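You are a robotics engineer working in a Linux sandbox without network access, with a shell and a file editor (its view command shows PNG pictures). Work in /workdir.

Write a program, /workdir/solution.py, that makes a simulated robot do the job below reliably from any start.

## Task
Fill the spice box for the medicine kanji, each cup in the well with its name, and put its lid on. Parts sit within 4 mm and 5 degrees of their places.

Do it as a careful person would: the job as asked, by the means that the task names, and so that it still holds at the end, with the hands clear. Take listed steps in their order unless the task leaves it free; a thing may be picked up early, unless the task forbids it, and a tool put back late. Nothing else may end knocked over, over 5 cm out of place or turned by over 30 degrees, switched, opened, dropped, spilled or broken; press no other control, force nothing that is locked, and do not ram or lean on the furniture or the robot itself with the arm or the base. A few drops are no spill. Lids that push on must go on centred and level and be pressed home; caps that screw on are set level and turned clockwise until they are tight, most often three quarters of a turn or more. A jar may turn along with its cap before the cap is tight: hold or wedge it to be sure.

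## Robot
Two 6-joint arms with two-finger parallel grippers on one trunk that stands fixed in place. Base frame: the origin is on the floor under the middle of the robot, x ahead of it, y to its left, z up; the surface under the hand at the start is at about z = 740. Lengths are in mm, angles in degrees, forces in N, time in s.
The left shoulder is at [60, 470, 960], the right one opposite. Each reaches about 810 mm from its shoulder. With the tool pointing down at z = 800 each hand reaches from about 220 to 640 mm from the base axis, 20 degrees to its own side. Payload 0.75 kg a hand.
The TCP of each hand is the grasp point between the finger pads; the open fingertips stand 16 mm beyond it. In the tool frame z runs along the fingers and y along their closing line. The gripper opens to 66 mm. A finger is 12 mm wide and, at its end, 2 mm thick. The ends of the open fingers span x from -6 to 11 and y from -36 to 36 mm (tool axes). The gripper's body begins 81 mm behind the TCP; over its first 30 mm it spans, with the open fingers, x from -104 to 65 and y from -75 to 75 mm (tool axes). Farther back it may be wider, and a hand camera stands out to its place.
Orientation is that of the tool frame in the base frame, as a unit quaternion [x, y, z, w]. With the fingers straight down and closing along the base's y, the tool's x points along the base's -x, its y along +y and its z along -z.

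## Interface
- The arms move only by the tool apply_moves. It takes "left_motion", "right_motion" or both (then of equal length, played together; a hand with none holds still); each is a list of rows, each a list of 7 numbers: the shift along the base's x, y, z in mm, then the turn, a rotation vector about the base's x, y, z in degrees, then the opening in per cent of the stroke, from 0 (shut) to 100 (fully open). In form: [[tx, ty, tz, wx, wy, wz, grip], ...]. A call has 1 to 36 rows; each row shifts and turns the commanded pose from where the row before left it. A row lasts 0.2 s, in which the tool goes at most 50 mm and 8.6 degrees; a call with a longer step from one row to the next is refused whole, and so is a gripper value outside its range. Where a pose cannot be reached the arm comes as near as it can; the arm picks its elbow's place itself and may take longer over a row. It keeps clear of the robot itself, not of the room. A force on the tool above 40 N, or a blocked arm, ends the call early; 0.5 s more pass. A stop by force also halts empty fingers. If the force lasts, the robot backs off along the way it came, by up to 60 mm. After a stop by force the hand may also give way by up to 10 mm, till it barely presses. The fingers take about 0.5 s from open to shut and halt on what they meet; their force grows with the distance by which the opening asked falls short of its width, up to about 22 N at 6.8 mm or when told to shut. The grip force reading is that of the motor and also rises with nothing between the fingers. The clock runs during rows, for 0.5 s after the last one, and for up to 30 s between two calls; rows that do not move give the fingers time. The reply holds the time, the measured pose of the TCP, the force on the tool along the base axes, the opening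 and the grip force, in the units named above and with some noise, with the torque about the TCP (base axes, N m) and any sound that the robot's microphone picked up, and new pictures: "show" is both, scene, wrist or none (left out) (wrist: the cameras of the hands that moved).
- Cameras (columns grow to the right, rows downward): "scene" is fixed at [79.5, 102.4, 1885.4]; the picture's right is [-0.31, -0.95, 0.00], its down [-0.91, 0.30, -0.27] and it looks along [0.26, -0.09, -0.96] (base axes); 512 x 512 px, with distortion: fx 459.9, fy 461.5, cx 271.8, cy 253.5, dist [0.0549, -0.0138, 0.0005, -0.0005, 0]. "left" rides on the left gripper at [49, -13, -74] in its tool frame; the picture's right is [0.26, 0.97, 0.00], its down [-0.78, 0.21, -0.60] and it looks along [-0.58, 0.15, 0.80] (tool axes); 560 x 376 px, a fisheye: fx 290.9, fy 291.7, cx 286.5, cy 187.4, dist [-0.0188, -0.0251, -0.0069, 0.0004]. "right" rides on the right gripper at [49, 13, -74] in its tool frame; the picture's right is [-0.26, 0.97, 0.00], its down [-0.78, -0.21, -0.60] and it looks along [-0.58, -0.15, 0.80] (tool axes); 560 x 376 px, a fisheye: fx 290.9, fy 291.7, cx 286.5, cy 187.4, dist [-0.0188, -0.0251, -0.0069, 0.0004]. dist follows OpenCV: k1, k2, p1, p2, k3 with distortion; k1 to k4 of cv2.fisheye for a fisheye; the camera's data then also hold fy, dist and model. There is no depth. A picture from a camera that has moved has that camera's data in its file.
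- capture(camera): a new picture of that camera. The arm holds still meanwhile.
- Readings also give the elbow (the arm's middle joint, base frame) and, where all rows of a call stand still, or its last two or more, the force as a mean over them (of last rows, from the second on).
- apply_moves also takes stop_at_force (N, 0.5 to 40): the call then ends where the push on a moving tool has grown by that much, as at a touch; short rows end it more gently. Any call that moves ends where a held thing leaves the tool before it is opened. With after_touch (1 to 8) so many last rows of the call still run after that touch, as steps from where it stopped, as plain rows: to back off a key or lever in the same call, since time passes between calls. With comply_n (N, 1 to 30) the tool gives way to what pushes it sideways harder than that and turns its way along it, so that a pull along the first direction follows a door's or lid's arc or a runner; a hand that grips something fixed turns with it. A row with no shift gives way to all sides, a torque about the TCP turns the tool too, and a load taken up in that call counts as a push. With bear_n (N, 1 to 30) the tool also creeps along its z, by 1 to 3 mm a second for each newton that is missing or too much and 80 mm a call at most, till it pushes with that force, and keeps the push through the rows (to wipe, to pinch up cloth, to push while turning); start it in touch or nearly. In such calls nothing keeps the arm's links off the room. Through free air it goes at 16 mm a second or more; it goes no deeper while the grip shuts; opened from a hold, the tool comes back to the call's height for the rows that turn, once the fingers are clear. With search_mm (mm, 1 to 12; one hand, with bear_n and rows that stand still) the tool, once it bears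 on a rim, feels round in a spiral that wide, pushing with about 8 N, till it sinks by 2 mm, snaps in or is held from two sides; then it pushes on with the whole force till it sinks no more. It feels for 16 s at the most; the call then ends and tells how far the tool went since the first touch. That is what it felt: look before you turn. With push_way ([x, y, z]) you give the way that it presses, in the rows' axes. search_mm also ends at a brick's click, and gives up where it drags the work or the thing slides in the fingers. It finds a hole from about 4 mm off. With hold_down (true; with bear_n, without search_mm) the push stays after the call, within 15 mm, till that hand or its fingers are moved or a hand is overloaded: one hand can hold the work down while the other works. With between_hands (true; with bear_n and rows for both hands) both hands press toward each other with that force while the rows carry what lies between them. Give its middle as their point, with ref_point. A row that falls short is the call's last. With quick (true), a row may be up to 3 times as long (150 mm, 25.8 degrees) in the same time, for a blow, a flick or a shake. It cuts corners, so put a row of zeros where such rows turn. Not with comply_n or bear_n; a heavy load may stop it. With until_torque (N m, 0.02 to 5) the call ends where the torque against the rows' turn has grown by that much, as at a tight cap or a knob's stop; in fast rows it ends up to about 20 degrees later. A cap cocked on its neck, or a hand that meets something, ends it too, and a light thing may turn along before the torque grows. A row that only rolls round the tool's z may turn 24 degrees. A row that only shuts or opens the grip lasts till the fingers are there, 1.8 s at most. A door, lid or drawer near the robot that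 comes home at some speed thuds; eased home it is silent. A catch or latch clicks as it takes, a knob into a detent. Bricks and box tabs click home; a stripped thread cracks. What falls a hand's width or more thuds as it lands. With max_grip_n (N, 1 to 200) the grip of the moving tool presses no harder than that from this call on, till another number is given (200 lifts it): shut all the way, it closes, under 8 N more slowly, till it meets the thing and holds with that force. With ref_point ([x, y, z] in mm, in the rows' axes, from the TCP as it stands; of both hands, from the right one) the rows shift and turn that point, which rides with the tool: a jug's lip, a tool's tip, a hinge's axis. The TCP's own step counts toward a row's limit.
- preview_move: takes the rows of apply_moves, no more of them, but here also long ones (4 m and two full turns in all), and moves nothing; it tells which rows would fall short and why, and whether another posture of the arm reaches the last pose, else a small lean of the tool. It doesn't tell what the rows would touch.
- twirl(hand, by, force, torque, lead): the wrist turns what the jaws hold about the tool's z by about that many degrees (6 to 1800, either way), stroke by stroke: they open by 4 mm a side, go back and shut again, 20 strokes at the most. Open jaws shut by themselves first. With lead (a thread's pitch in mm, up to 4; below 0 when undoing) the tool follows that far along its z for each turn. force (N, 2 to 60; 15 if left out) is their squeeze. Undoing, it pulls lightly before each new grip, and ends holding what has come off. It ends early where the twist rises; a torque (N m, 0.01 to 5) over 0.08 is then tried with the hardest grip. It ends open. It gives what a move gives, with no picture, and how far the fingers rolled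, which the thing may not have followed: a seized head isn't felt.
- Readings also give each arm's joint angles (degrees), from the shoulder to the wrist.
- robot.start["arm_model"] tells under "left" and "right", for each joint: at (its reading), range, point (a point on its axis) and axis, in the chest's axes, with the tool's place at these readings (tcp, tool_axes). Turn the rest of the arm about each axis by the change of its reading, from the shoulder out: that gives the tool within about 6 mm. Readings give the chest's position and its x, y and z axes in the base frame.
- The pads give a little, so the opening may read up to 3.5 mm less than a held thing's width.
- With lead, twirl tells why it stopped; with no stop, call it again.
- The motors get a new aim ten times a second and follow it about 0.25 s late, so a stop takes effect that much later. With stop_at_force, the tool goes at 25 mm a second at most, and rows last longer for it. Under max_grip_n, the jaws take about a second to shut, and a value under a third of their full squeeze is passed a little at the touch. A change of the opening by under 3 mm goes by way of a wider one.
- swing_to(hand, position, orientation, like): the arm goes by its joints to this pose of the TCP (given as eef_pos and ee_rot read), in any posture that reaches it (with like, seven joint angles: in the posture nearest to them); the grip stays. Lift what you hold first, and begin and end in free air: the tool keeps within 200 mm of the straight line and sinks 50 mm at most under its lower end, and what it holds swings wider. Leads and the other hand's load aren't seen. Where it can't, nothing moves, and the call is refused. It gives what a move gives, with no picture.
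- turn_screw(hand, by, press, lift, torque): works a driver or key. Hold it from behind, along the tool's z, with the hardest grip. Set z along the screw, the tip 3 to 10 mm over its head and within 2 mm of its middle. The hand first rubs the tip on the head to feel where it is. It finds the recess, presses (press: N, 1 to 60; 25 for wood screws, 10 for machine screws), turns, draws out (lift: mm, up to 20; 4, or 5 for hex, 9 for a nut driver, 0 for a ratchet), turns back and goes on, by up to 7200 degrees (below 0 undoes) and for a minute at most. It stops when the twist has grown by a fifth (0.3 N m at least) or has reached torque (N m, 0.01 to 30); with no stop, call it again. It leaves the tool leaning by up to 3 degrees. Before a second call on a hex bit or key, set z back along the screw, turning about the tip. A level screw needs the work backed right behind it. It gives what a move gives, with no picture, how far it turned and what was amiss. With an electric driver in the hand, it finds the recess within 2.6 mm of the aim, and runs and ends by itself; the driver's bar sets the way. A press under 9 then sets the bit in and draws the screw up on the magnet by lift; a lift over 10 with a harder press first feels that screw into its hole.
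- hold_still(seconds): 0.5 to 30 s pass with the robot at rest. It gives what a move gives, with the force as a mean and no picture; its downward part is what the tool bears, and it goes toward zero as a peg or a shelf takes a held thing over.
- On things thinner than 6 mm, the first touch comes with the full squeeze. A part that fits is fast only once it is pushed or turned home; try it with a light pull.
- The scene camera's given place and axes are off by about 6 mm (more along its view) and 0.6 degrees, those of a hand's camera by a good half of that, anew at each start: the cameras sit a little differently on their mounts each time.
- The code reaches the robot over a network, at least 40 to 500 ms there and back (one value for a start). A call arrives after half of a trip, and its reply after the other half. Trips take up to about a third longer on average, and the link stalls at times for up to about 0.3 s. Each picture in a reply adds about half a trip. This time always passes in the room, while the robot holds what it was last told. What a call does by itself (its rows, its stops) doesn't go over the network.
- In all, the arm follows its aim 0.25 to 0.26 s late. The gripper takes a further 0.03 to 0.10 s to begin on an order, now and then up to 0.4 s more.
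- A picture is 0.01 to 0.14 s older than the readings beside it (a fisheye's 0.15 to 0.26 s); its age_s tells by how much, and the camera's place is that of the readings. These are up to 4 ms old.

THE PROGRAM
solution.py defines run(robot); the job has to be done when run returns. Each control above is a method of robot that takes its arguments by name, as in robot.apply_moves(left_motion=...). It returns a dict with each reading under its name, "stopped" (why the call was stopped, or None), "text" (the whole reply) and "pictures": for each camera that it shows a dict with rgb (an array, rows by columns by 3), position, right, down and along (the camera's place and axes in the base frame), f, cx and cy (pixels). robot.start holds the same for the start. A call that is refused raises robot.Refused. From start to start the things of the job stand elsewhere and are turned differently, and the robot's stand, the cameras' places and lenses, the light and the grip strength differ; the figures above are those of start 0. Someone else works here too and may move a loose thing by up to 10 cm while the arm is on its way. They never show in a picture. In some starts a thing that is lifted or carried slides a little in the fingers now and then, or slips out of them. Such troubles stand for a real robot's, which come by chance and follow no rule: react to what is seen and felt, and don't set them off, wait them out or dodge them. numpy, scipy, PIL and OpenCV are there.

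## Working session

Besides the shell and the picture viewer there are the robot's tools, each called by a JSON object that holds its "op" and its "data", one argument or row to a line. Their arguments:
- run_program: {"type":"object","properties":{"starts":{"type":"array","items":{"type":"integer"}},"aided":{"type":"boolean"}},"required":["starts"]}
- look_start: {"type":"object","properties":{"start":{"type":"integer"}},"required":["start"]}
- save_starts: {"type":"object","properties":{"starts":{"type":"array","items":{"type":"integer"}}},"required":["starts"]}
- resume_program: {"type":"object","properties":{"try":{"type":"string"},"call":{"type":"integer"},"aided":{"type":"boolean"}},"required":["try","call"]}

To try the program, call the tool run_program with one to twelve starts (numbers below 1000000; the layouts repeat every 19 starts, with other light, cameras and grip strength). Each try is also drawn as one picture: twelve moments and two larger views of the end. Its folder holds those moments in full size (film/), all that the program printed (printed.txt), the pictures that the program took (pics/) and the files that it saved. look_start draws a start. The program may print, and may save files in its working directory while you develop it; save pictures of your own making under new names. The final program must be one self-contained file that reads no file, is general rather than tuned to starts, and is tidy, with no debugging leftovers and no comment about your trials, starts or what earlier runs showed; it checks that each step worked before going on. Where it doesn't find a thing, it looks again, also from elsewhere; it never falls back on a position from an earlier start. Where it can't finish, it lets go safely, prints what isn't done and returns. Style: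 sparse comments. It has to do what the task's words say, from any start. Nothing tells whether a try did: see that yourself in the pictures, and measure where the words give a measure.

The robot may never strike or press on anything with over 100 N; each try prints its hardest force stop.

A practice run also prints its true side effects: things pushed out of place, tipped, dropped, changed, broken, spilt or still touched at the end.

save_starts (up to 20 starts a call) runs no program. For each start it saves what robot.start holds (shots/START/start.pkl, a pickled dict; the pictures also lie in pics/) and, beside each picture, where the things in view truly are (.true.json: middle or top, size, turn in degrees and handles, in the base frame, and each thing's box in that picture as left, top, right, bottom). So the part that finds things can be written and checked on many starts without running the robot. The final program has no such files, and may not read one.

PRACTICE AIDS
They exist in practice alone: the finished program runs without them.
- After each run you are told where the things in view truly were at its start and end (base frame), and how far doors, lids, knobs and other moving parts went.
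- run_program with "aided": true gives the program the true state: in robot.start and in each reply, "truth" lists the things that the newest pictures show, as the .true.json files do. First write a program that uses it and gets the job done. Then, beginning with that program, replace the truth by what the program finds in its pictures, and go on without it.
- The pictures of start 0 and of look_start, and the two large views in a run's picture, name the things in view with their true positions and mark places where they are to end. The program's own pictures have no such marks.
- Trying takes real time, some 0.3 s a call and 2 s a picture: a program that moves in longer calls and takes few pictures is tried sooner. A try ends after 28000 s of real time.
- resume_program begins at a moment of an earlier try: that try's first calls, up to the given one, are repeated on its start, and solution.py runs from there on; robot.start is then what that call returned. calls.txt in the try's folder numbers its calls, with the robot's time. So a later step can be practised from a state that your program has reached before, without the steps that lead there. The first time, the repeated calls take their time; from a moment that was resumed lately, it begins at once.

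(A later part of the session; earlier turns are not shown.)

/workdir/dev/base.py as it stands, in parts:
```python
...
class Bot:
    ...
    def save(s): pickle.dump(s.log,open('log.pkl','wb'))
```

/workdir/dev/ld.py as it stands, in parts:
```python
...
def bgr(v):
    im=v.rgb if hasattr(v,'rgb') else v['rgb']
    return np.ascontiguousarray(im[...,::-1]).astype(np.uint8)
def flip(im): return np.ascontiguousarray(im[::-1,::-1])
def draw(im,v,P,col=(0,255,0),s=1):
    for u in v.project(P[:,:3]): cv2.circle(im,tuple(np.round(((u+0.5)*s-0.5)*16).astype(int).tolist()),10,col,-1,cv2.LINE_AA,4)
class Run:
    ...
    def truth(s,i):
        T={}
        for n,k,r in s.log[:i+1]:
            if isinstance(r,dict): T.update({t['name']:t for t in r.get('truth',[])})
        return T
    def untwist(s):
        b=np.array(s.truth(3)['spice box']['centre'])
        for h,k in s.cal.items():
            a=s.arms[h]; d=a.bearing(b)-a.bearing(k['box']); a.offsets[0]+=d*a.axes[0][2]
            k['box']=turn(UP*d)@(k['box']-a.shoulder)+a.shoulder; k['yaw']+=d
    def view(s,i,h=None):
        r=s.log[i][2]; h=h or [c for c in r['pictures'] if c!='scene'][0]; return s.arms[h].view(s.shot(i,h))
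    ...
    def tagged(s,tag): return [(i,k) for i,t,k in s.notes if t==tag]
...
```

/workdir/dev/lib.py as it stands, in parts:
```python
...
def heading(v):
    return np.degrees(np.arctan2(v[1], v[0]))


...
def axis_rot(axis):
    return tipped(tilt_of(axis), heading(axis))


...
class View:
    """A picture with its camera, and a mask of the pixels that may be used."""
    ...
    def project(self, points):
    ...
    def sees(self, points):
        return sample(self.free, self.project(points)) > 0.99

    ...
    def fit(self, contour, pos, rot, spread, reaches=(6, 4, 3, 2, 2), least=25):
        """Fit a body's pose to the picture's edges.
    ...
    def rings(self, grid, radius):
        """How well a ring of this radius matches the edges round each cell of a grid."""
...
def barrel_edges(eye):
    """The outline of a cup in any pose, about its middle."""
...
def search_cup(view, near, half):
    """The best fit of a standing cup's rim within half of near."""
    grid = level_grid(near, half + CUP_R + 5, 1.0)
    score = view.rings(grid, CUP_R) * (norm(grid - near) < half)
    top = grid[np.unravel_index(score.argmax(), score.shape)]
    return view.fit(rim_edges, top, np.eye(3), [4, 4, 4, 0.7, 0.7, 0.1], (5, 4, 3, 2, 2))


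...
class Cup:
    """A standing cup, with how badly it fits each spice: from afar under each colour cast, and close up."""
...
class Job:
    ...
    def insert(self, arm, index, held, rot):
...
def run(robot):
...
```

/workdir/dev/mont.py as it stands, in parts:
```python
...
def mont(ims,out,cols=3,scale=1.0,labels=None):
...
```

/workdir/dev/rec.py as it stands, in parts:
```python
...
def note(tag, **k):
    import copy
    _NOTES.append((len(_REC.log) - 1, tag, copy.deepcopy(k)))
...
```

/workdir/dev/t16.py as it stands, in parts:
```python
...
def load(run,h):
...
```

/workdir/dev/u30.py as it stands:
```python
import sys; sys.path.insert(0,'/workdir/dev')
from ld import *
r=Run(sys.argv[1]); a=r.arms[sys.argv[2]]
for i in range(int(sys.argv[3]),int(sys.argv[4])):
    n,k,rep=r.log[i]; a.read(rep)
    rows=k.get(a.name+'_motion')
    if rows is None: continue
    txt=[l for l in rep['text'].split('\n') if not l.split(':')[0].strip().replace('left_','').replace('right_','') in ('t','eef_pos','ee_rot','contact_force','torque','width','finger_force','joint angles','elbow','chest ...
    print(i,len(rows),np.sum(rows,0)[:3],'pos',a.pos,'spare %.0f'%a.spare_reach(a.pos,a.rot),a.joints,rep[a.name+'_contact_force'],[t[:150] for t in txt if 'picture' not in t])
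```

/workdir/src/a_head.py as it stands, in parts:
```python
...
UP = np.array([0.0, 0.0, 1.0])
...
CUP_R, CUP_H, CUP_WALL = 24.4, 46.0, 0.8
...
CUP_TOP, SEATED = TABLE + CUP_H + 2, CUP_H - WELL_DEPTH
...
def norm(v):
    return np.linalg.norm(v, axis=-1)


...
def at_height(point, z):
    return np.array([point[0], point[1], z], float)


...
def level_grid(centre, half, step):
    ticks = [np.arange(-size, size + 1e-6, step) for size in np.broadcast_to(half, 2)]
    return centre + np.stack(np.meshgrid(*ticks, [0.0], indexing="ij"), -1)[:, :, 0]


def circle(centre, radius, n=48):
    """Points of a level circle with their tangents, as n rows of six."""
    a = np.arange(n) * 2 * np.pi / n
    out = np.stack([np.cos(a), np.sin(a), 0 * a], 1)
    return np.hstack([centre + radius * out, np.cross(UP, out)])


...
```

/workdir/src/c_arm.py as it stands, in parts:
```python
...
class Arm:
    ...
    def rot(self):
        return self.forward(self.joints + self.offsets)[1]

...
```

```bash
cd /workdir; echo 36; grep -n "^cups\|^cal\|^box" runs/018_start36/out.txt | cut -c1-400; tail -62 runs/018_start36/out.txt | cut -c1-200; echo 28; tail -70 runs/018_start28/out.txt | cut -c1-300
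```

```text
36
1:cal right 0.89 [469.5  -9.2 781.1]
2:cal right 0.88 [483.6  -1.5 780.2]
3:cal right 0.92 [481.2 -10.  779.3]
4:cal right 0.86 [476.6 -12.2 782.8]
5:cal right 0.89 [480.1  -9.1 781.1]
6:cal right 0.94 [480.6  -9.3 779.3]
7:cal [ 0.   0.4 -0.4  0.3 -0.6  3.3] 3.168718957149194 [-1.1  4.6 -0.4]
8:cal left 0.91 [467.6 -26.7 787.7]
9:cal left 0.9 [478.8  -3.  778.2]
10:cal left 0.89 [483.5  -4.9 782. ]
11:cal left 0.85 [482.2  -3.9 778.9]
12:cal left 0.85 [483.2  -3.5 780.3]
13:cal left 0.94 [483.1  -5.1 782.1]
14:cal [ 0.   0.5 -0.2 -3.3  0.8  2.5] 3.28131047607986 [-0.8 -0.2 -5. ]
15:box [478.9  -8.8 780. ] 29.592526709569345 [ 0.1 -0.5] [ 12.4 -21.2 -24.7 -25.1 -23.8 -24.5]
17:cups {'turmeric': ([448.0, 169.0], 0.92), 'ginger': ([360.0, 468.0], 0.71), 'cress': ([550.0, 248.0], 0.78), 'cumin': ([662.0, 221.0], 0.45), 'cardamom': ([505.0, 330.0], 0.89), 'fenugreek': ([532.0, 170.0], 0.84), 'pepper': ([610.0, 420.0], 0.82), 'chilli': ([447.0, 254.0], 0.95), 'mustard': ([360.0, 254.0], 0.86)} 9
94:cups {'cardamom': ([505.0, 330.0], 0.89), 'fenugreek': ([532.0, 168.0], 0.84), 'pepper': ([610.0, 420.0], 0.8), 'chilli': ([446.0, 254.0], 0.95), 'mustard': ([360.0, 254.0], 0.85)} 6
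95:cups {'cardamom': ([505.0, 330.0], 0.89), 'fenugreek': ([532.0, 168.0], 0.81), 'pepper': ([610.0, 420.0], 0.8), 'chilli': ([446.0, 254.0], 0.94), 'mustard': ([360.0, 254.0], 0.85)} 5
  plan left 12
  cup q 0.93 [-1.  -0.1 -2. ] 786.0 [-0.1  0.  -0. ]
  close 0.5 [ 0.5 33. ]
  cup q 0.97 [-0.4 -0.2  0.9] 787.0 [-0.2 -0.3  0. ]
  grasp [-0.  -0.3  0.5]
  width 47.5
  held q 0.78 [-1.4  0.3 -7.2] [-0.2  0.3 -0.3] [ 0.1 -0.9 -0. ] 47.5
  set down [ 2.5 -0.8 -0.2]
cress
  plan right 18
  cup q 0.96 [ 0.9 -0.5 -1.7] 784.3 [-0.1 -0.1  0. ]
  close 2.6 [ 2.6 23.9]
  cup q 0.90 [ 0.  -0.3 -0.4] 783.9 [ 0.1 -0.3  0. ]
  grasp [-0.1 -0.6  0.8]
  width 47.5
  held q 0.81 [-3.7 -0.2 -6.1] [-1.3 -0.2 -0.4] [ 0.2 -0.8 -0.1] 47.5
  box q 0.69 [ 0.8 -1.7 -0.1] [ 0.  -0.3  0.7] [0.3 0.6 0.7]
  held q 0.83 [-3.3 -0.3 -5.3] [ 0.3 -0.1  0.8] [ 0.   0.1 -0. ] 47.5
  box q 0.76 [-0.2 -0.5 -0.4] [ 0.4  0.3 -0.3] [0.2 0.3 0.5]
  entry [ 0.1 -0.1  1.6] [ 0.2 -0.3 -0. ]
  depth [-0.7  0.1 -8.7] [-2.1, -3.0, 1.9]
  bottom 19.4 [ -0.4   0.9 -19.4] [2.2, 1.8, 1.3]
  box q 0.67 [0.3 0.5 0.5] [0.3 0.5 0.1] [0.2 0.3 0.4]
  seated q 0.84 [-1.6  1.5 -0.8] [ 0.1 -0.4 -0. ]
cumin
  relay [337.  69. 740.]
  plan left 21
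  cup q 0.60 [-6.1  2.3  2. ] 790.0 [-0.  -0.4 -0. ]
  close 0.8 [ 0.8 11.6]
  cup q 0.50 [ 0.5 -3.   2.7] 792.6 [ 0.   0.2 -0. ]
the cumin cup is not where it was
cumin
cups {'cardamom': ([505.0, 330.0], 0.89), 'fenugreek': ([532.0, 168.0], 0.84), 'pepper': ([610.0, 420.0], 0.8), 'chilli': ([446.0, 254.0], 0.95), 'mustard': ([360.0, 254.0], 0.85)} 6
cups {'cardamom': ([505.0, 330.0], 0.89), 'fenugreek': ([532.0, 168.0], 0.81), 'pepper': ([610.0, 420.0], 0.8), 'chilli': ([446.0, 254.0], 0.94), 'mustard': ([360.0, 254.0], 0.85)} 5
  stray [525.9 223.3] 0.46 [624.4 141.2 786.3] 121 -176
  stray [525.9  93.3] 0.42 [478.4  65.1 798.1] 116 -2
  stray [525.9 353.3] 0.50 [539.4 327.  774.2] 64 0
  stray [395.9 223.3] 0.36 [411.7 117.6 777.3] 39 -90
  stray [395.9  93.3] 0.41 [417.8  63.7 817.9] 20 129
  stray [395.9 353.3] 0.37 [336.6 353.8 766.6] 85 -179
  stray [525.9 -36.7] 0.39 [502.6 -60.1 821. ] 63 95
  stray [525.9 483.3] 0.24 [584.8 388.2 773.4] 61 5
  stray [290.  223.3] 0.70 [328.9 262.6 766.3] 93 -180
  stray [328.9 262.6] 0.37 [335.8 275.4 766. ] 85 178
  stray [395.9 -36.7] 0.46 [479.8  56.8 798.1] 67 164
  stray [395.9 483.3] 0.37 [413.6 410.5 766.5] 90 90
  stray [290.   93.3] 0.55 [377.4  94.1 778.4] 87 -90
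  stray [290.  353.3] 0.63 [223.  411.5 767.4] 89 -180
  stray [260.  411.5] 0.46 [310.9 339.7 785.3] 112 -180
  stray [ 525.9 -166.7] 0.56 [ 445.9 -134.   784.2] 67 81
  stray [525.9 613.3] 0.25 [551.8 530.5 784.6] 71 81
  stray [290.  -36.7] 0.51 [382.  -41.9 819.7] 117 -177
  stray [290.  483.3] 0.39 [197.2 451.2 766.7] 84 -179
  stray [ 395.9 -166.7] 0.46 [ 438.8 -108.3  827.8] 114 -84
  stray [395.9 613.3] 0.27 [407.2 560.9 773.1] 114 91
  stray [ 290.  -166.7] 0.69 [372.7 -84.6 775.9] 39 31
  stray [372.7 -84.6] 0.40 [411.7 -64.9 809.2] 20 -117
  stray [290.  613.3] 0.35 [219.8 556.  766.7] 87 -90
  stray [ 525.9 -296.7] 0.36 [ 506.7 -221.   786.3] 113 -157
  stray [ 395.9 -296.7] 0.35 [ 476.8 -267.8  771.8] 62 -2
  stray [ 290.  -296.7] 0.39 [ 274.6 -348.6  766.5] 91 0
Stopped: the cumin cup was not found. Not in place: the cumin cup, the cardamom cup, the fenugreek cup, the pepper cup, the lid.
28
  plan left 27
  cup q 0.93 [-0.8  1.6  1. ] 789.0 [-0.2 -0.1 -0. ]
  close 9.1 [ 9.1 28.6]
  cup q 0.92 [-0.2  0.1  0. ] 789.0 [-0.5 -0.  -0. ]
  grasp [ -7.9  -3.3 -15.9]
the hand did not get round the turmeric cup
turmeric
  plan left 27
  cup q 0.91 [-1.4 -5.5  0.2] 789.2 [-0.  0. -0.]
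  close 9.3 [ 9.3 30. ]
  cup q 0.95 [ 0.1 -0.5 -0.3] 788.9 [-0.5 -0.   0. ]
  grasp [0.3 0.9 0.4]
  width 47.7
  held q 0.71 [-5.4  0.3 -5.3] [-0.3  0.3 -0.3] [-0.1 -0.5  0. ] 47.7
  box q 0.76 [-0.8  0.6  0.2] [-0.1 -0.  -0.2] [0.2 0.6 0.6]
  held q 0.71 [-5.2  0.2 -5.5] [ 0.2 -0.1 -0.2] [-0.   0.1  0. ] 47.7
  box q 0.61 [-0.2  1.7  1.2] [-0.   0.1  0.1] [0.2 0.2 0.3]
  again [ 0.7 -0.4  3.2]
  entry [ 0.5  0.1 -1.7] [ 0.2 -0.2 -0.2]
  depth [ 0.4 -0.6 -6.8] [-1.2, 2.0, 1.7]
  bottom 18.2 [  0.4  -1.  -14.7] [3.2, -2.6, 2.5]
  box q 0.83 [ 0.7 -1.5 -0.9] [0.2 0.2 0.2] [0.2 0.2 0.3]
  seated q 0.97 [-0.3 -0.  -0.2] [-0.3 -0.1 -0. ]
ginger
  relay [274. -27. 740.]
  plan left 8
  cup q 0.86 [-1.   0.4  1.2] 789.2 [ 0.  -0.2  0. ]
  close 2.5 [ 2.5 53.1]
  cup q 0.95 [-0.5  0.2  0.9] 790.1 [-0.1 -0.2  0. ]
  grasp [ 0.5 -0.3  0.7]
  width 47.6
  held q 0.79 [ 0.3 -0.6 -6.1] [-0.3 -0.6  0.5] [-0.2 -1.   0. ] 47.6
  set down [ 2.9 -0.2 -0.5]
ginger
  plan right 12
  cup q 0.96 [-0.6 -0.1 -0.1] 785.9 [ 0.2 -0.1 -0. ]
  close 5.2 [ 5.2 72.8]
  cup q 0.88 [-0.2  0.5 -0.3] 785.6 [ 0.2 -0.  -0. ]
  grasp [-0.1  0.2  0.6]
  width 47.5
the right arm stopped in row 11 (right hand): the held thing left the tool; the commanded pose is now the measured one
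ginger
cups {'cress': ([479.0, 200.0], 0.89), 'cumin': ([401.0, 444.0], 0.62), 'cardamom': ([501.0, 384.0], 0.88), 'fenugreek': ([594.0, 184.0], 0.61), 'pepper': ([446.0, 280.0], 0.86), 'chilli': ([394.0, 200.0], 0.91), 'mustard': ([310.0, 198.0], 0.83)} 7
cups {'cress': ([479.0, 200.0], 0.88), 'cumin': ([401.0, 444.0], 0.62), 'cardamom': ([501.0, 384.0], 0.88), 'fenugreek': ([595.0, 182.0], 0.58), 'pepper': ([446.0, 280.0], 0.84), 'chilli': ([394.0, 200.0], 0.91), 'mustard': ([310.0, 198.0], 0.83)} 7
  stray [336.9 -55.8] 0.73 [361.3 -77.8 800.4] 39 -56
  stray [361.3 -77.8] 0.91 [363.5 -72.3 789.6] 45 -36
  stray [ 336.9 -185.8] 0.53 [ 361.3 -160.2  830.7] 62 -139
  stray [336.9  74.2] 0.50 [334.5  52.6 814. ] 80 -90
  stray [466.9 -55.8] 0.47 [370.7 -75.6 803.2] 3 -120
  stray [ 466.9 -185.8] 0.52 [ 477.7 -132.7  798.3] 16 124
  stray [466.9  74.2] 0.53 [542.9 137.  773.5] 64 2
  stray [590.  -55.8] 0.47 [532.5 -67.8 785.9] 71 21
  stray [ 336.9 -315.8] 0.31 [ 423.7 -365.9  775.4] 38 -30
  stray [336.9 204.2] 0.11 [255.7 168.  811.2] 116 0
  stray [ 590.  -185.8] 0.49 [ 607.4 -238.5  773.7] 111 -180
  stray [590.   74.2] 0.38 [547.   93.8 774.9] 67 2
  stray [ 466.9 -315.8] 0.36 [ 488.3 -308.2  766.7] 93 -121
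  stray [466.9 204.2] 0.60 [543.5 200.9 772.8] 114 180
  stray [ 590.  -315.8] 0.56 [ 607.1 -276.3  773.4] 115 -180
  stray [590.  204.2] 0.51 [506.1 218.7 766.5] 92 0
  stray [336.9 334.2] 0.51 [238.5 312.9 766. ] 101 0
  stray [466.9 334.2] 0.34 [481.3 314.7 779.8] 93 90
  stray [590.  334.2] 0.29 [507.3 272.2 765.6] 94 0
  stray [336.9 464.2] 0.20 [404.3 410.3 784.5] 43 -90
  stray [466.9 464.2] 0.16 [366.7 419.3 788. ] 41 -89
  stray [590.  464.2] 0.21 [507.7 485.2 778.1] 87 -91
  stray [336.9 594.2] 0.47 [424.7 535.  777.8] 87 90
  stray [466.9 594.2] 0.41 [526.  535.7 779.4] 89 89
  stray [590.  594.2] 0.34 [651.9 536.7 766.8] 86 91
Stopped: the ginger cup was not found. Not in place: the ginger cup, the cress cup, the cumin cup, the cardamom cup, the fenugreek cup, the pepper cup, the lid.
```

```bash
cd /workdir; grep -v "^ \|^cal\|^box\|^cups" runs/018_start*/out.txt | grep -v ":[a-z]*$" | cut -c1-200; grep -c again runs/018*/out.txt
```

```text
runs/018_start24/out.txt:The box is filled and its lid is on.
runs/018_start25/out.txt:The box is filled and its lid is on.
runs/018_start26/out.txt:The box is filled and its lid is on.
runs/018_start28/out.txt:the hand did not get round the turmeric cup
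runs/018_start28/out.txt:the right arm stopped in row 11 (right hand): the held thing left the tool; the commanded pose is now the measured one
runs/018_start28/out.txt:Stopped: the ginger cup was not found. Not in place: the ginger cup, the cress cup, the cumin cup, the cardamom cup, the fenugreek cup, the pepper cup, the lid.
runs/018_start29/out.txt:The box is filled and its lid is on.
runs/018_start30/out.txt:the cumin cup is not where it was
runs/018_start30/out.txt:The box is filled and its lid is on.
runs/018_start31/out.txt:The box is filled and its lid is on.
runs/018_start36/out.txt:the cumin cup is not where it was
runs/018_start36/out.txt:Stopped: the cumin cup was not found. Not in place: the cumin cup, the cardamom cup, the fenugreek cup, the pepper cup, the lid.
runs/018_start24/out.txt:0
runs/018_start25/out.txt:2
runs/018_start26/out.txt:0
runs/018_start28/out.txt:1
runs/018_start29/out.txt:3
runs/018_start30/out.txt:2
runs/018_start31/out.txt:1
runs/018_start36/out.txt:0
```

```bash
cd /workdir; cat dev/mont.py; cat > dev/u32.py <<'E'
import sys; sys.path.insert(0,'/workdir/dev')
from ld import *
r=Run('runs/018_start36'); r.untwist()
ims=[]
top=np.array([668,215,786.])
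for i,k in r.tagged('cup'):
    if k['name']=='cumin':
        v=r.view(i); im=bgr(v); print(i,k['fit'][0],k['fit'][2]); ims.append(flip(im))
for i,k in r.tagged('survey')[:5]:
    v=r.view(i); im=bgr(v); 
    if v.sees(top): 
        u=v.project(top).astype(int); cv2.circle(im,tuple(u.tolist()),32,(0,255,0),1); ims.append(flip(im))
print(len(ims))
cv2.imwrite('v/a.png',np.vstack([np.hstack(ims[:2]),np.hstack((ims+ims)[2:4])]))
E
python3 dev/u32.py; python3 - <<'E'
import pickle
log,notes=pickle.load(open(f'/workdir/runs/018_start28/log.pkl','rb'))
print([(i,t,k.get('text','')) for i,t,k in notes if t in('trouble','stray')][:6])
E
```

```text
import sys,cv2,numpy as np
def mont(ims,out,cols=3,scale=1.0,labels=None):
    h=max(i.shape[0] for i in ims); w=max(i.shape[1] for i in ims)
    rows=-(-len(ims)//cols); M=np.zeros((rows*h,cols*w,3),np.uint8)
    for k,i in enumerate(ims):
        i=i.copy()
        if labels: cv2.putText(i,str(labels[k]),(4,16),0,0.5,(0,255,255),1)
        M[k//cols*h:k//cols*h+i.shape[0],k%cols*w:k%cols*w+i.shape[1]]=i
    if scale!=1: M=cv2.resize(M,None,fx=scale,fy=scale,interpolation=cv2.INTER_AREA if scale<1 else cv2.INTER_CUBIC)
    cv2.imwrite(out,M)
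if __name__=='__main__':
    out,cols,scale=sys.argv[1],int(sys.argv[2]),float(sys.argv[3]); fs=sys.argv[4:]
    ims=[cv2.imread(f) for f in fs]
    ims=[i[::-1,::-1] if ('left' in f or 'right' in f) else i for i,f in zip(ims,fs)]
    mont(ims,out,cols,scale,[f.split('/')[-1][:-4] for f in fs])
102 [655.87 223.26 789.98] 0.6023062600029839
104 [656.32 220.23 792.64] 0.4972595108879937
4
[(25, 'trouble', 'the hand did not get round the turmeric cup'), (68, 'trouble', 'the right arm stopped in row 11 (right hand): the held thing left the tool; the commanded pose is now the measured one'), (85, 'stray', ''), (88, 'stray', ''), (91, 'stray', ''), (95, 'stray', '')]
```

View /workdir/v/a.png

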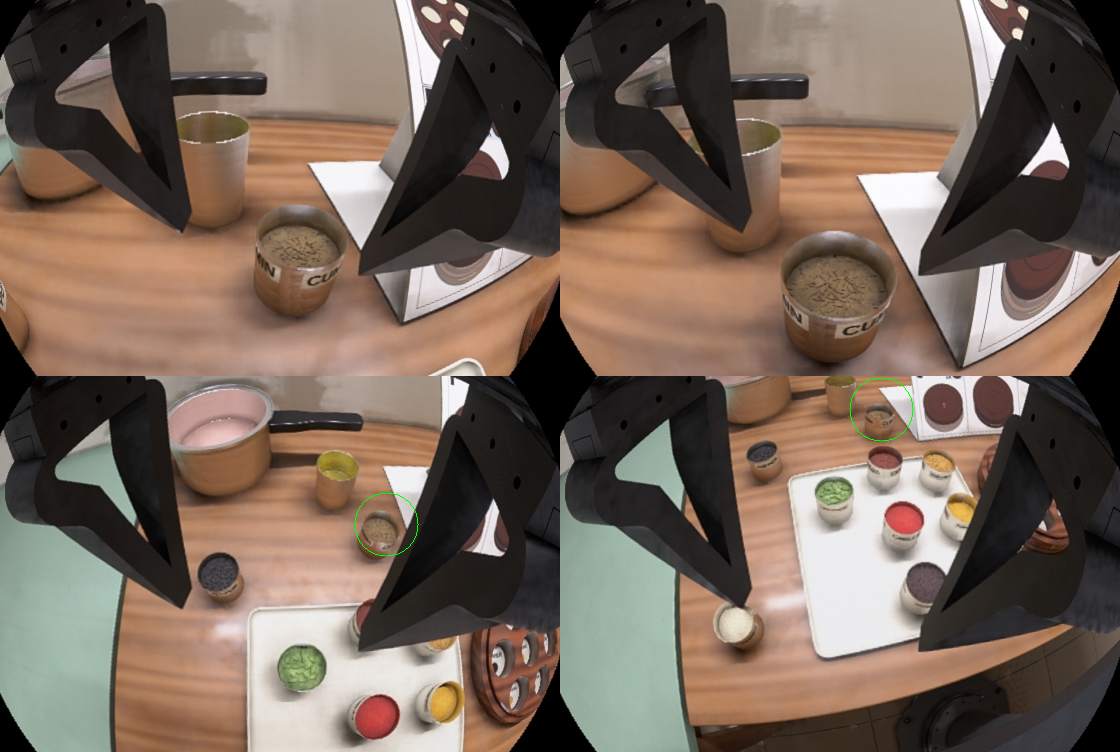

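```bash
cd /workdir; cat > dev/u33.py <<'E'
# collect close looks at cups
import sys,glob; sys.path.insert(0,'/workdir/dev')
from ld import *
out=[]
for d in sorted(glob.glob('runs/01[23478]_*')):
    try: r=Run(d)
    except Exception as e: print(d,e); continue
    if len(r.cal)<2: continue
    r.untwist(); last=None
    for i,k in r.tagged('cup'):
        T=r.truth(i+3).get(k['name']+' cup'); T0=r.truth(i).get(k['name']+' cup')
        if not T0: continue
        a=r.arms[k['arm']]; v=r.view(i,k['arm'])
        pic=dict(r.log[i][2]['pictures'][k['arm']])
        pic.update(position=v.pos,right=v.rot[:,0],down=v.rot[:,1],along=v.rot[:,2])
        first=not(last and last[1]==k['name'] and i-last[0]==2); last=(i,k['name'])
        out.append(dict(d=d,i=i,name=k['name'],pic=pic,free=np.packbits(v.free>0.5),true=np.array(T0['centre'])+23*UP,tilt=T0.get('tilt'),q=k['fit'][2],first=first))
    del r
pickle.dump(out,open('dev/cups.pkl','wb')); print(len(out))
E
python3 dev/u33.py; cat > dev/u34.py <<'E'
import sys,glob; sys.path.insert(0,'/workdir/dev')
from ld import *
D=pickle.load(open('dev/cups.pkl','rb'))
def getv(e):
    v=View(e['pic']); v.free=np.unpackbits(e['free'])[:v.free.size].reshape(v.free.shape).astype(np.float32); return v
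def new(view,near,half):
    fits=[]
    for rise in (-5,0,5):
        grid=level_grid(at_height(near,CUP_TOP-1+rise),half+CUP_R+5,1.0)
        score=view.rings(grid,CUP_R)*(norm((grid-near)[...,:2])<half+4)
        for _ in range(2):
            top=grid[np.unravel_index(score.argmax(),score.shape)]
            score[norm(grid-top)<4]=0
            fits.append(view.fit(cup_edges,top,np.eye(3),[4,4,3,0.7,0.7,0.1],(5,4,3,2,2),80))
    best=max(fits,key=lambda f:f.quality)
    return view.fit(rim_edges,best.pos,np.eye(3),[2,2,1.5,0.7,0.7,0.1],(3,2,2)),best
if __name__=='__main__':
    rng=np.random.default_rng(0); R=[]
    for e in D:
        v=getv(e); near=e['true']+rng.normal(size=3)*([4,4,2] if e['first'] else [1.5,1.5,2]); half=30 if e['first'] else 8
        o=search_cup(v,near,half); n,b=new(v,near,half)
        R.append(np.r_[e['first'],o.quality,o.pos-e['true'],n.quality,n.pos-e['true'],b.quality,b.pos-e['true']])
        if norm(o.pos-n.pos)>2.5 or n.quality<0.72 or b.quality<0.5: print(e['d'][5:],e['i'],e['name'],R[-1])
    R=np.array(R); np.save('dev/R.npy',R)
    for f in (1,0):
        S=R[(R[:,0]==f)&(R[:,5]>0.6)]; print(len(S),'mean',S.mean(0),'\nsd',S.std(0))
E
time python3 dev/u34.py
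```

```text
547
012_start0 96 cress [ 1.    0.52  0.75 -0.39  1.95  0.94  2.5   3.11 -1.89  0.91  2.61  3.23 -2.09]
012_start0 113 cumin [ 1.    0.5  -5.83  4.85  2.49  0.76 -3.18  1.21 -2.13  0.77 -3.04  0.97 -2.49]
012_start0 212 pepper [ 1.    0.55 -5.76  1.31  1.02  0.96 -2.79  0.85 -2.8   0.95 -2.86  0.85 -2.7 ]
012_start11 111 cumin [ 1.    0.48 -1.05  6.49 -2.28  0.73  1.98  2.56 -1.2   0.82  2.21  2.31 -1.67]
012_start11 119 cumin [ 1.    0.72  1.31  2.82 -0.47  0.68  1.77  2.45 -1.46  0.83  2.12  2.18 -2.14]
012_start4 37 ginger [ 1.    1.   -2.59  1.52 -0.97  0.97 -2.51  1.65 -1.26  0.49 -2.46  1.71 -1.47]
012_start5 81 cress [ 1.    0.36 -2.86 -6.36  2.52  0.86 -0.52 -0.85 -3.66  0.85 -0.38 -0.69 -3.94]
013_start7 110 fenugreek [ 0.    0.56 -1.12  2.05  4.09  0.95  1.73 -1.49 -0.71  0.89  1.88 -1.64 -1.01]
013_start8 62 cress [ 0.    0.19 -5.01  4.18  2.45  0.93 -6.65  9.56 -5.02  0.87 -6.64  9.56 -5.03]
013_start8 79 cardamom [ 0.    0.16 -8.55  4.36  3.83  0.92 -7.67  6.18 -1.42  0.92 -7.6   6.21 -1.5 ]
013_start8 113 pepper [ 0.    0.35 -6.08  4.1  -3.54  0.93 -8.3   6.51 -2.37  0.9  -8.23  6.51 -2.5 ]
014_start14 37 turmeric [ 1.    0.37  0.7   0.28  0.63  0.45  6.96 -9.57 -6.93  0.45  7.19 -9.6  -6.97]
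014_start14 45 turmeric [ 1.    0.48  4.43 -6.95 -4.97  0.32  7.91 -7.37 -5.31  0.42  7.7  -7.3  -5.18]
014_start14 131 ginger [ 0.    0.53  3.94 -1.47  3.01  0.89  6.13 -3.51 -0.24  0.84  6.26 -3.62 -0.61]
014_start14 147 ginger [ 1.    0.39 -8.87 17.38 -1.41  0.52 12.83  1.41  2.04  0.4  13.07  0.95  1.56]
014_start14 215 cress [ 1.    0.44  4.03  2.43 -2.24  0.6   7.91  0.24 -8.3   0.44  7.95  0.21 -8.32]
014_start14 217 cress [ 0.    0.31  5.39  2.12 -1.22  0.59  6.59  1.83 -6.78  0.41  6.55  1.68 -6.87]
014_start14 229 cress [ 1.    0.53  1.53 -0.73  3.54  0.87  4.67  5.37 -2.68  0.92  4.74  5.56 -2.8 ]
014_start15 91 ginger [ 0.    0.45 -5.31 -3.33  4.75  0.93 -0.85  0.24 -1.96  0.82 -0.71  0.36 -2.26]
014_start16 71 ginger [ 0.    0.53  1.06 -0.93 -0.24  0.95  2.6   3.17 -3.73  0.86  2.8   3.46 -4.16]
017_start17 111 cumin [ 1.    0.68 -6.82  5.25  0.88  0.84 -3.09  4.24 -2.29  0.87 -2.51  4.07 -2.89]
017_start17 125 cumin [ 1.    0.31 10.63 30.39 -0.6   0.45 14.32 33.46  4.43  0.26 13.83 33.18  4.61]
017_start18 73 cress [ 0.    0.39  3.78 -5.05  2.69  0.97  7.05 -5.51 -0.98  0.81  7.16 -5.56 -1.19]
017_start18 107 cumin [ 0.    0.35  6.37 -4.86 -2.59  0.94  8.45 -5.7  -0.6   0.88  8.48 -5.65 -0.65]
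017_start18 119 cumin [ 1.    0.67 -0.26 -2.16  0.73  0.89  2.19  2.45 -3.68  0.91  2.37  2.8  -4.07]
017_start18 191 pepper [ 0.    0.56  6.72 -4.55  2.13  0.9   8.8  -4.91 -0.61  0.85  8.88 -4.89 -0.76]
017_start19 91 cress [ 0.    0.5  -5.67  5.17 -0.53  0.86 -2.87  4.53 -3.32  0.91 -2.83  4.5  -3.35]
017_start20 39 ginger [ 1.    0.72  3.82  3.93 -1.94  0.71  4.13  4.56 -2.61  0.67  4.39  5.05 -3.09]
017_start20 41 ginger [ 0.    0.61  2.82  2.66 -0.47  0.87  3.96  4.55 -2.35  0.79  4.19  4.83 -2.79]
017_start20 60 cress [ 0.    0.35  4.85 -3.46  0.56  0.93  7.32 -4.29 -1.79  0.87  7.45 -4.35 -2.  ]
017_start20 93 cumin [ 0.    0.61  6.15 -2.26  1.52  0.94  8.55 -2.87 -1.28  0.9   8.65 -2.88 -1.49]
017_start20 126 cardamom [ 0.    0.42  1.39 -5.77 -3.12  0.94  8.78 -5.87 -2.32  0.9   9.02 -5.87 -2.58]
017_start20 162 pepper [ 0.    0.6   8.   -3.86  0.7   0.97 10.2  -4.57 -2.05  0.89 10.31 -4.58 -2.26]
017_start21 22 turmeric [ 0.    0.41 -5.08  4.32  4.43  0.94  0.18 -0.76 -1.43  0.87  0.24 -0.83 -1.53]
018_start24 41 ginger [ 0.    0.55 -0.57  0.36  3.19  0.81  1.63 -1.31 -0.11  0.76  1.69 -1.3  -0.29]
018_start24 88 cress [ 0.    0.36 -1.2  -2.64  5.11  0.83 -0.8   0.25 -3.42  0.92 -0.7   0.41 -3.66]
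018_start28 30 turmeric [ 0.    0.37 -1.91  6.86  2.77  0.95 -2.54  1.93 -1.11  0.84 -2.53  1.97 -1.05]
018_start30 106 cumin [  1.     0.61 -17.4    5.13   2.1    0.82 -11.72   2.42  -2.96   0.89 -11.38   2.18  -3.22]
018_start36 22 turmeric [ 0.    0.56 -5.47  1.86  2.58  0.97 -2.53  1.75 -1.82  0.85 -2.53  1.75 -1.78]
018_start36 104 cumin [ 0.    0.62 -7.14  2.92  0.22  0.96 -3.7   2.98 -3.1   0.93 -3.32  2.84 -3.53]
355 mean [ 1.    0.9  -0.07  0.59 -1.17  0.91  0.13  0.61 -1.51  0.87  0.35  0.64 -1.88] 
sd [0.   0.08 3.31 2.55 1.29 0.05 3.19 2.52 1.25 0.06 3.19 2.61 1.18]
186 mean [ 0.    0.84  0.17  0.53 -0.72  0.91  0.47  0.59 -1.23  0.86  0.57  0.61 -1.43] 
sd [0.   0.17 3.16 2.65 1.63 0.05 3.32 2.74 1.23 0.05 3.32 2.76 1.23]
real	1m26.762s
user	1m25.365s
sys	0m1.512s
```

```bash
cd /workdir; cp dev/lib.py dev/lib018.py; python3 dev/u30.py runs/018_start28 left 19 34 | cut -c1-200 ; grep -h "plan" runs/01[78]*/out.txt | sort | uniq -c; cat > dev/replay.py <<'E'
# usage: replay.py libname rundir call  -> replays the log, writes dev/xstate.py at the first step that begins at or after call
import sys,pickle,base64,importlib,io,contextlib,numpy as np
sys.path.insert(0,'/workdir/dev')
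L=importlib.import_module(sys.argv[1]); L.note=lambda *a,**k:None
log,notes=pickle.load(open(sys.argv[2]+'/log.pkl','rb')); N=int(sys.argv[3])
class Fake:
    Refused=KeyError; start=log[0][2]; n=0
    def __getattr__(s,name):
        def g(**k):
            s.n+=1; assert log[s.n][0]==name and log[s.n][1].get('show')==k.get('show'),(s.n,name); return log[s.n][2]
        return g
robot=Fake()
class Done(BaseException): pass
def hook(f):
    def g(job,*a):
        if robot.n>=N:
            st=dict(start={k:v for k,v in log[0][2].items() if k not in('pictures','truth')},
                arms={a.name:{k:getattr(a,k) for k in('offsets','mount_shift','mount_rot','way','grip','parked')} for a in job.arms},
                job={k:getattr(job,k) for k in('box','box_rot','box_seen','front','filled','lid_home','lost_at','empty_places')},
                cups={n:(c.top,c.costs.astype(np.float16),c.close) for n,c in job.cups.items()},active=job.active.name,flat=[x.astype(np.float16) for x in job.flat])
            import zlib
            open('/workdir/dev/xstate.py','w').write('''
import pickle as _p, base64 as _b, zlib as _z
_ST=_p.loads(_z.decompress(_b.b64decode(%r)))
def resumed(robot):
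    now=robot.start; robot.start=dict(_ST['start'],**{k:v for k,v in now.items() if k!='arm_model'}); job=Job(robot)
    job.__dict__.update(_ST['job']); job.active=getattr(job,_ST['active']); job.flat=[x.astype(float) for x in _ST['flat']]
    for a in job.arms:
        a.__dict__.update(_ST['arms'][a.name]); note('calibrated',arm=a.name,offsets=a.offsets,mount_shift=a.mount_shift,mount_rot=a.mount_rot,box=job.box,yaw=heading(job.box_rot[:,0]))
    for n,(top,costs,close) in _ST['cups'].items(): job.cups[n]=Cup(top,costs.astype(float)); job.cups[n].close=close; job.cups[n].score=0
    return job
'''%base64.b64encode(zlib.compress(pickle.dumps(st))).decode())
            raise Done
        return f(job,*a)
    return g
L.Job.bring_cup=hook(L.Job.bring_cup); L.Job.cover=hook(L.Job.cover)
try:
    with contextlib.redirect_stdout(io.StringIO()): L.run(robot)
except Done: print('resume from call',robot.n,'t',log[robot.n][2]['t'])
E
time python3 dev/replay.py lib018 runs/018_start28 68; ls -la dev/xstate.py
cat > dev/u35.py <<'E'
import sys; sys.path.insert(0,'/workdir/dev')
from ld import *
r=Run(sys.argv[1]); n0=int(sys.argv[2]); ims=[]
for i,k in r.tagged('stray')[n0:n0+2]:
    m,mid,ax=k['found']; print(i,k['found'],[ (t['name'],t['centre'],t['tilt']) for t in r.truth(i).values() if t.get('tilt')])
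    for j,kk in [x for x in r.tagged('near') if x[0]<=i][-3:]:
        v=r.view(j); im=cv2.resize(bgr(v),None,fx=2,fy=2,interpolation=cv2.INTER_CUBIC); R=axis_rot(ax)
        draw(im,v,barrel_edges((v.pos-mid)@R)[:,:3]@R.T+mid,s=2)
        u=(v.project(mid)*2).astype(int); im=np.pad(im,((200,200),(200,200),(0,0)))[u[1]+20:u[1]+380,u[0]+20:u[0]+380]
        ims.append(flip(im))
mont(ims,'v/a.png',3)
E
python3 dev/u35.py runs/018_start28 0
```

```text
19 7 [ -76.57 -126.39    3.17] pos [229.42 233.31 988.07] spare 204 [ 54.35  -3.02 108.     0.33  86.42  -2.13] [-3.3, 4.0, -1.2] ['left_mean force: [-2.48, 3.81, -1.72]', 'right_mean force: [1.58, 0.
20 11 [ 180.82  -64.99 -152.87] pos [406.51 165.45 835.09] spare 199 [ 31.76  23.99 106.75  37.81  38.31 -83.34] [0.3, -0.8, 1.5] ['left_mean force: [0.31, -0.46, 2.32]', 'right_mean force: [1.63, 0.3
21 2 [ 11.84 -51.95   7.57] pos [413.98 119.63 835.88] spare 168 [ 36.84  28.32  98.47  32.83  38.7  -74.2 ] [-4.2, 3.8, 2.1] ["left joints allow a turn about the tool's z of: [100.0, -250.0]"]
22 4 [ -6.74   4.2  -20.36] pos [412.98 120.07 820.84] spare 172 [ 36.89  29.79  99.5   34.75  36.28 -75.33] [0.7, -0.7, 2.1] ['left_mean force: [0.86, -0.72, 2.29]', 'right_mean force: [1.06, 0.37, -
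23 3 [ -7.1    2.79 -19.31] pos [409.67 122.49 806.03] spare 178 [ 36.9   30.92 101.19  37.34  33.71 -78.71] [1.8, 0.9, 8.2] ["left joints allow a turn about the tool's z of: [90.0, -250.0]"]
24 3 [ -6.51   1.77 -14.3 ] pos [408.64 120.3  805.84] spare 181 [ 36.92  30.84 101.9   39.96  32.74 -81.23] [-0.8, 3.6, 23.4] ["left joints allow a turn about the tool's z of: [90.0, -250.0]"]
25 4 [ -9.83   5.07 -23.62] pos [391.08 128.47 766.33] spare 190 [ 37.91  34.4  104.34  41.16  29.7  -84.14] [0.7, -0.9, 2.0] ["left joints allow a turn about the tool's z of: [90.0, -260.0]"]
26 2 [0. 0. 0.] pos [390.88 128.59 766.03] spare 190 [ 37.97  34.42 104.32  40.83  29.69 -83.8 ] [0.8, -0.9, 2.9] ['left_mean force: [1.38, -0.54, 2.49]', 'right_mean force: [0.88, 0.59, -0.07]', "lef
27 4 [  5.14  -4.81 112.97] pos [390.86 128.6  859.11] spare 182 [ 38.07  22.74 102.16  29.32  41.21 -70.34] [0.5, 0.8, -3.3] ["left joints allow a turn about the tool's z of: [100.0, -240.0]"]
28 5 [ 15.54  41.44 -32.17] pos [408.7  166.12 847.49] spare 198 [ 31.97  22.35 106.34  35.28  39.01 -80.06] [0.4, -1.0, 2.7] ['left_mean force: [0.56, -0.48, 2.14]', 'right_mean force: [0.74, 0.25, -
29 3 [  7.92 -58.06  -4.66] pos [415.13 110.17 837.22] spare 162 [ 37.65  29.1   96.84  32.54  38.91 -72.72] [-4.2, 3.3, 1.3] ["left joints allow a turn about the tool's z of: [100.0, -240.0]"]
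30 4 [ -9.4    8.23 -21.54] pos [409.81 114.92 819.93] spare 171 [ 37.69  30.04  99.21  34.43  36.12 -74.58] [1.7, 0.1, 1.9] ['left_mean force: [1.06, -0.4, 2.08]', 'right_mean force: [0.58, 0.34, -0.
31 3 [ -6.16   2.38 -18.94] pos [402.79 117.36 801.84] spare 179 [ 38.06  31.23 101.54  37.18  32.94 -77.97] [1.3, -0.8, 2.1] ["left joints allow a turn about the tool's z of: [90.0, -250.0]"]
32 3 [ -3.15   1.24 -11.89] pos [399.8  117.57 789.73] spare 183 [ 38.09  32.5  102.44  40.15  31.29 -81.39] [2.0, -0.8, 3.1] ["left joints allow a turn about the tool's z of: [90.0, -250.0]"]
33 2 [-2.22  1.66 -7.69] pos [398.47 119.58 782.47] spare 184 [ 38.13  33.23 102.75  40.31  30.63 -82.16] [0.6, 0.8, 1.7] ["left joints allow a turn about the tool's z of: [90.0, -250.0]"]
     62   plan left 12
      4   plan left 15
      4   plan left 18
      9   plan left 21
      3   plan left 24
      4   plan left 27
      2   plan left 4
      8   plan left 8
     36   plan right 12
      1   plan right 15
      5   plan right 18
      2   plan right 24
resume from call 70 t 135.5
-rw-r--r-- 1 agent agent 99253 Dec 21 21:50 dev/xstate.py
85 (np.float64(0.7288797784382383), array([361.3 , -77.8 , 800.44]), array([ 0.35, -0.53,  0.77])) [('ginger cup', [367.0, -73.0, 794.0], 50)]
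88 (np.float64(0.9119023608308352), array([363.53, -72.27, 789.6 ]), array([ 0.57, -0.41,  0.71])) [('ginger cup', [367.0, -73.0, 794.0], 50)]
real	0m9.945s
user	0m10.432s
sys	0m0.863s
```

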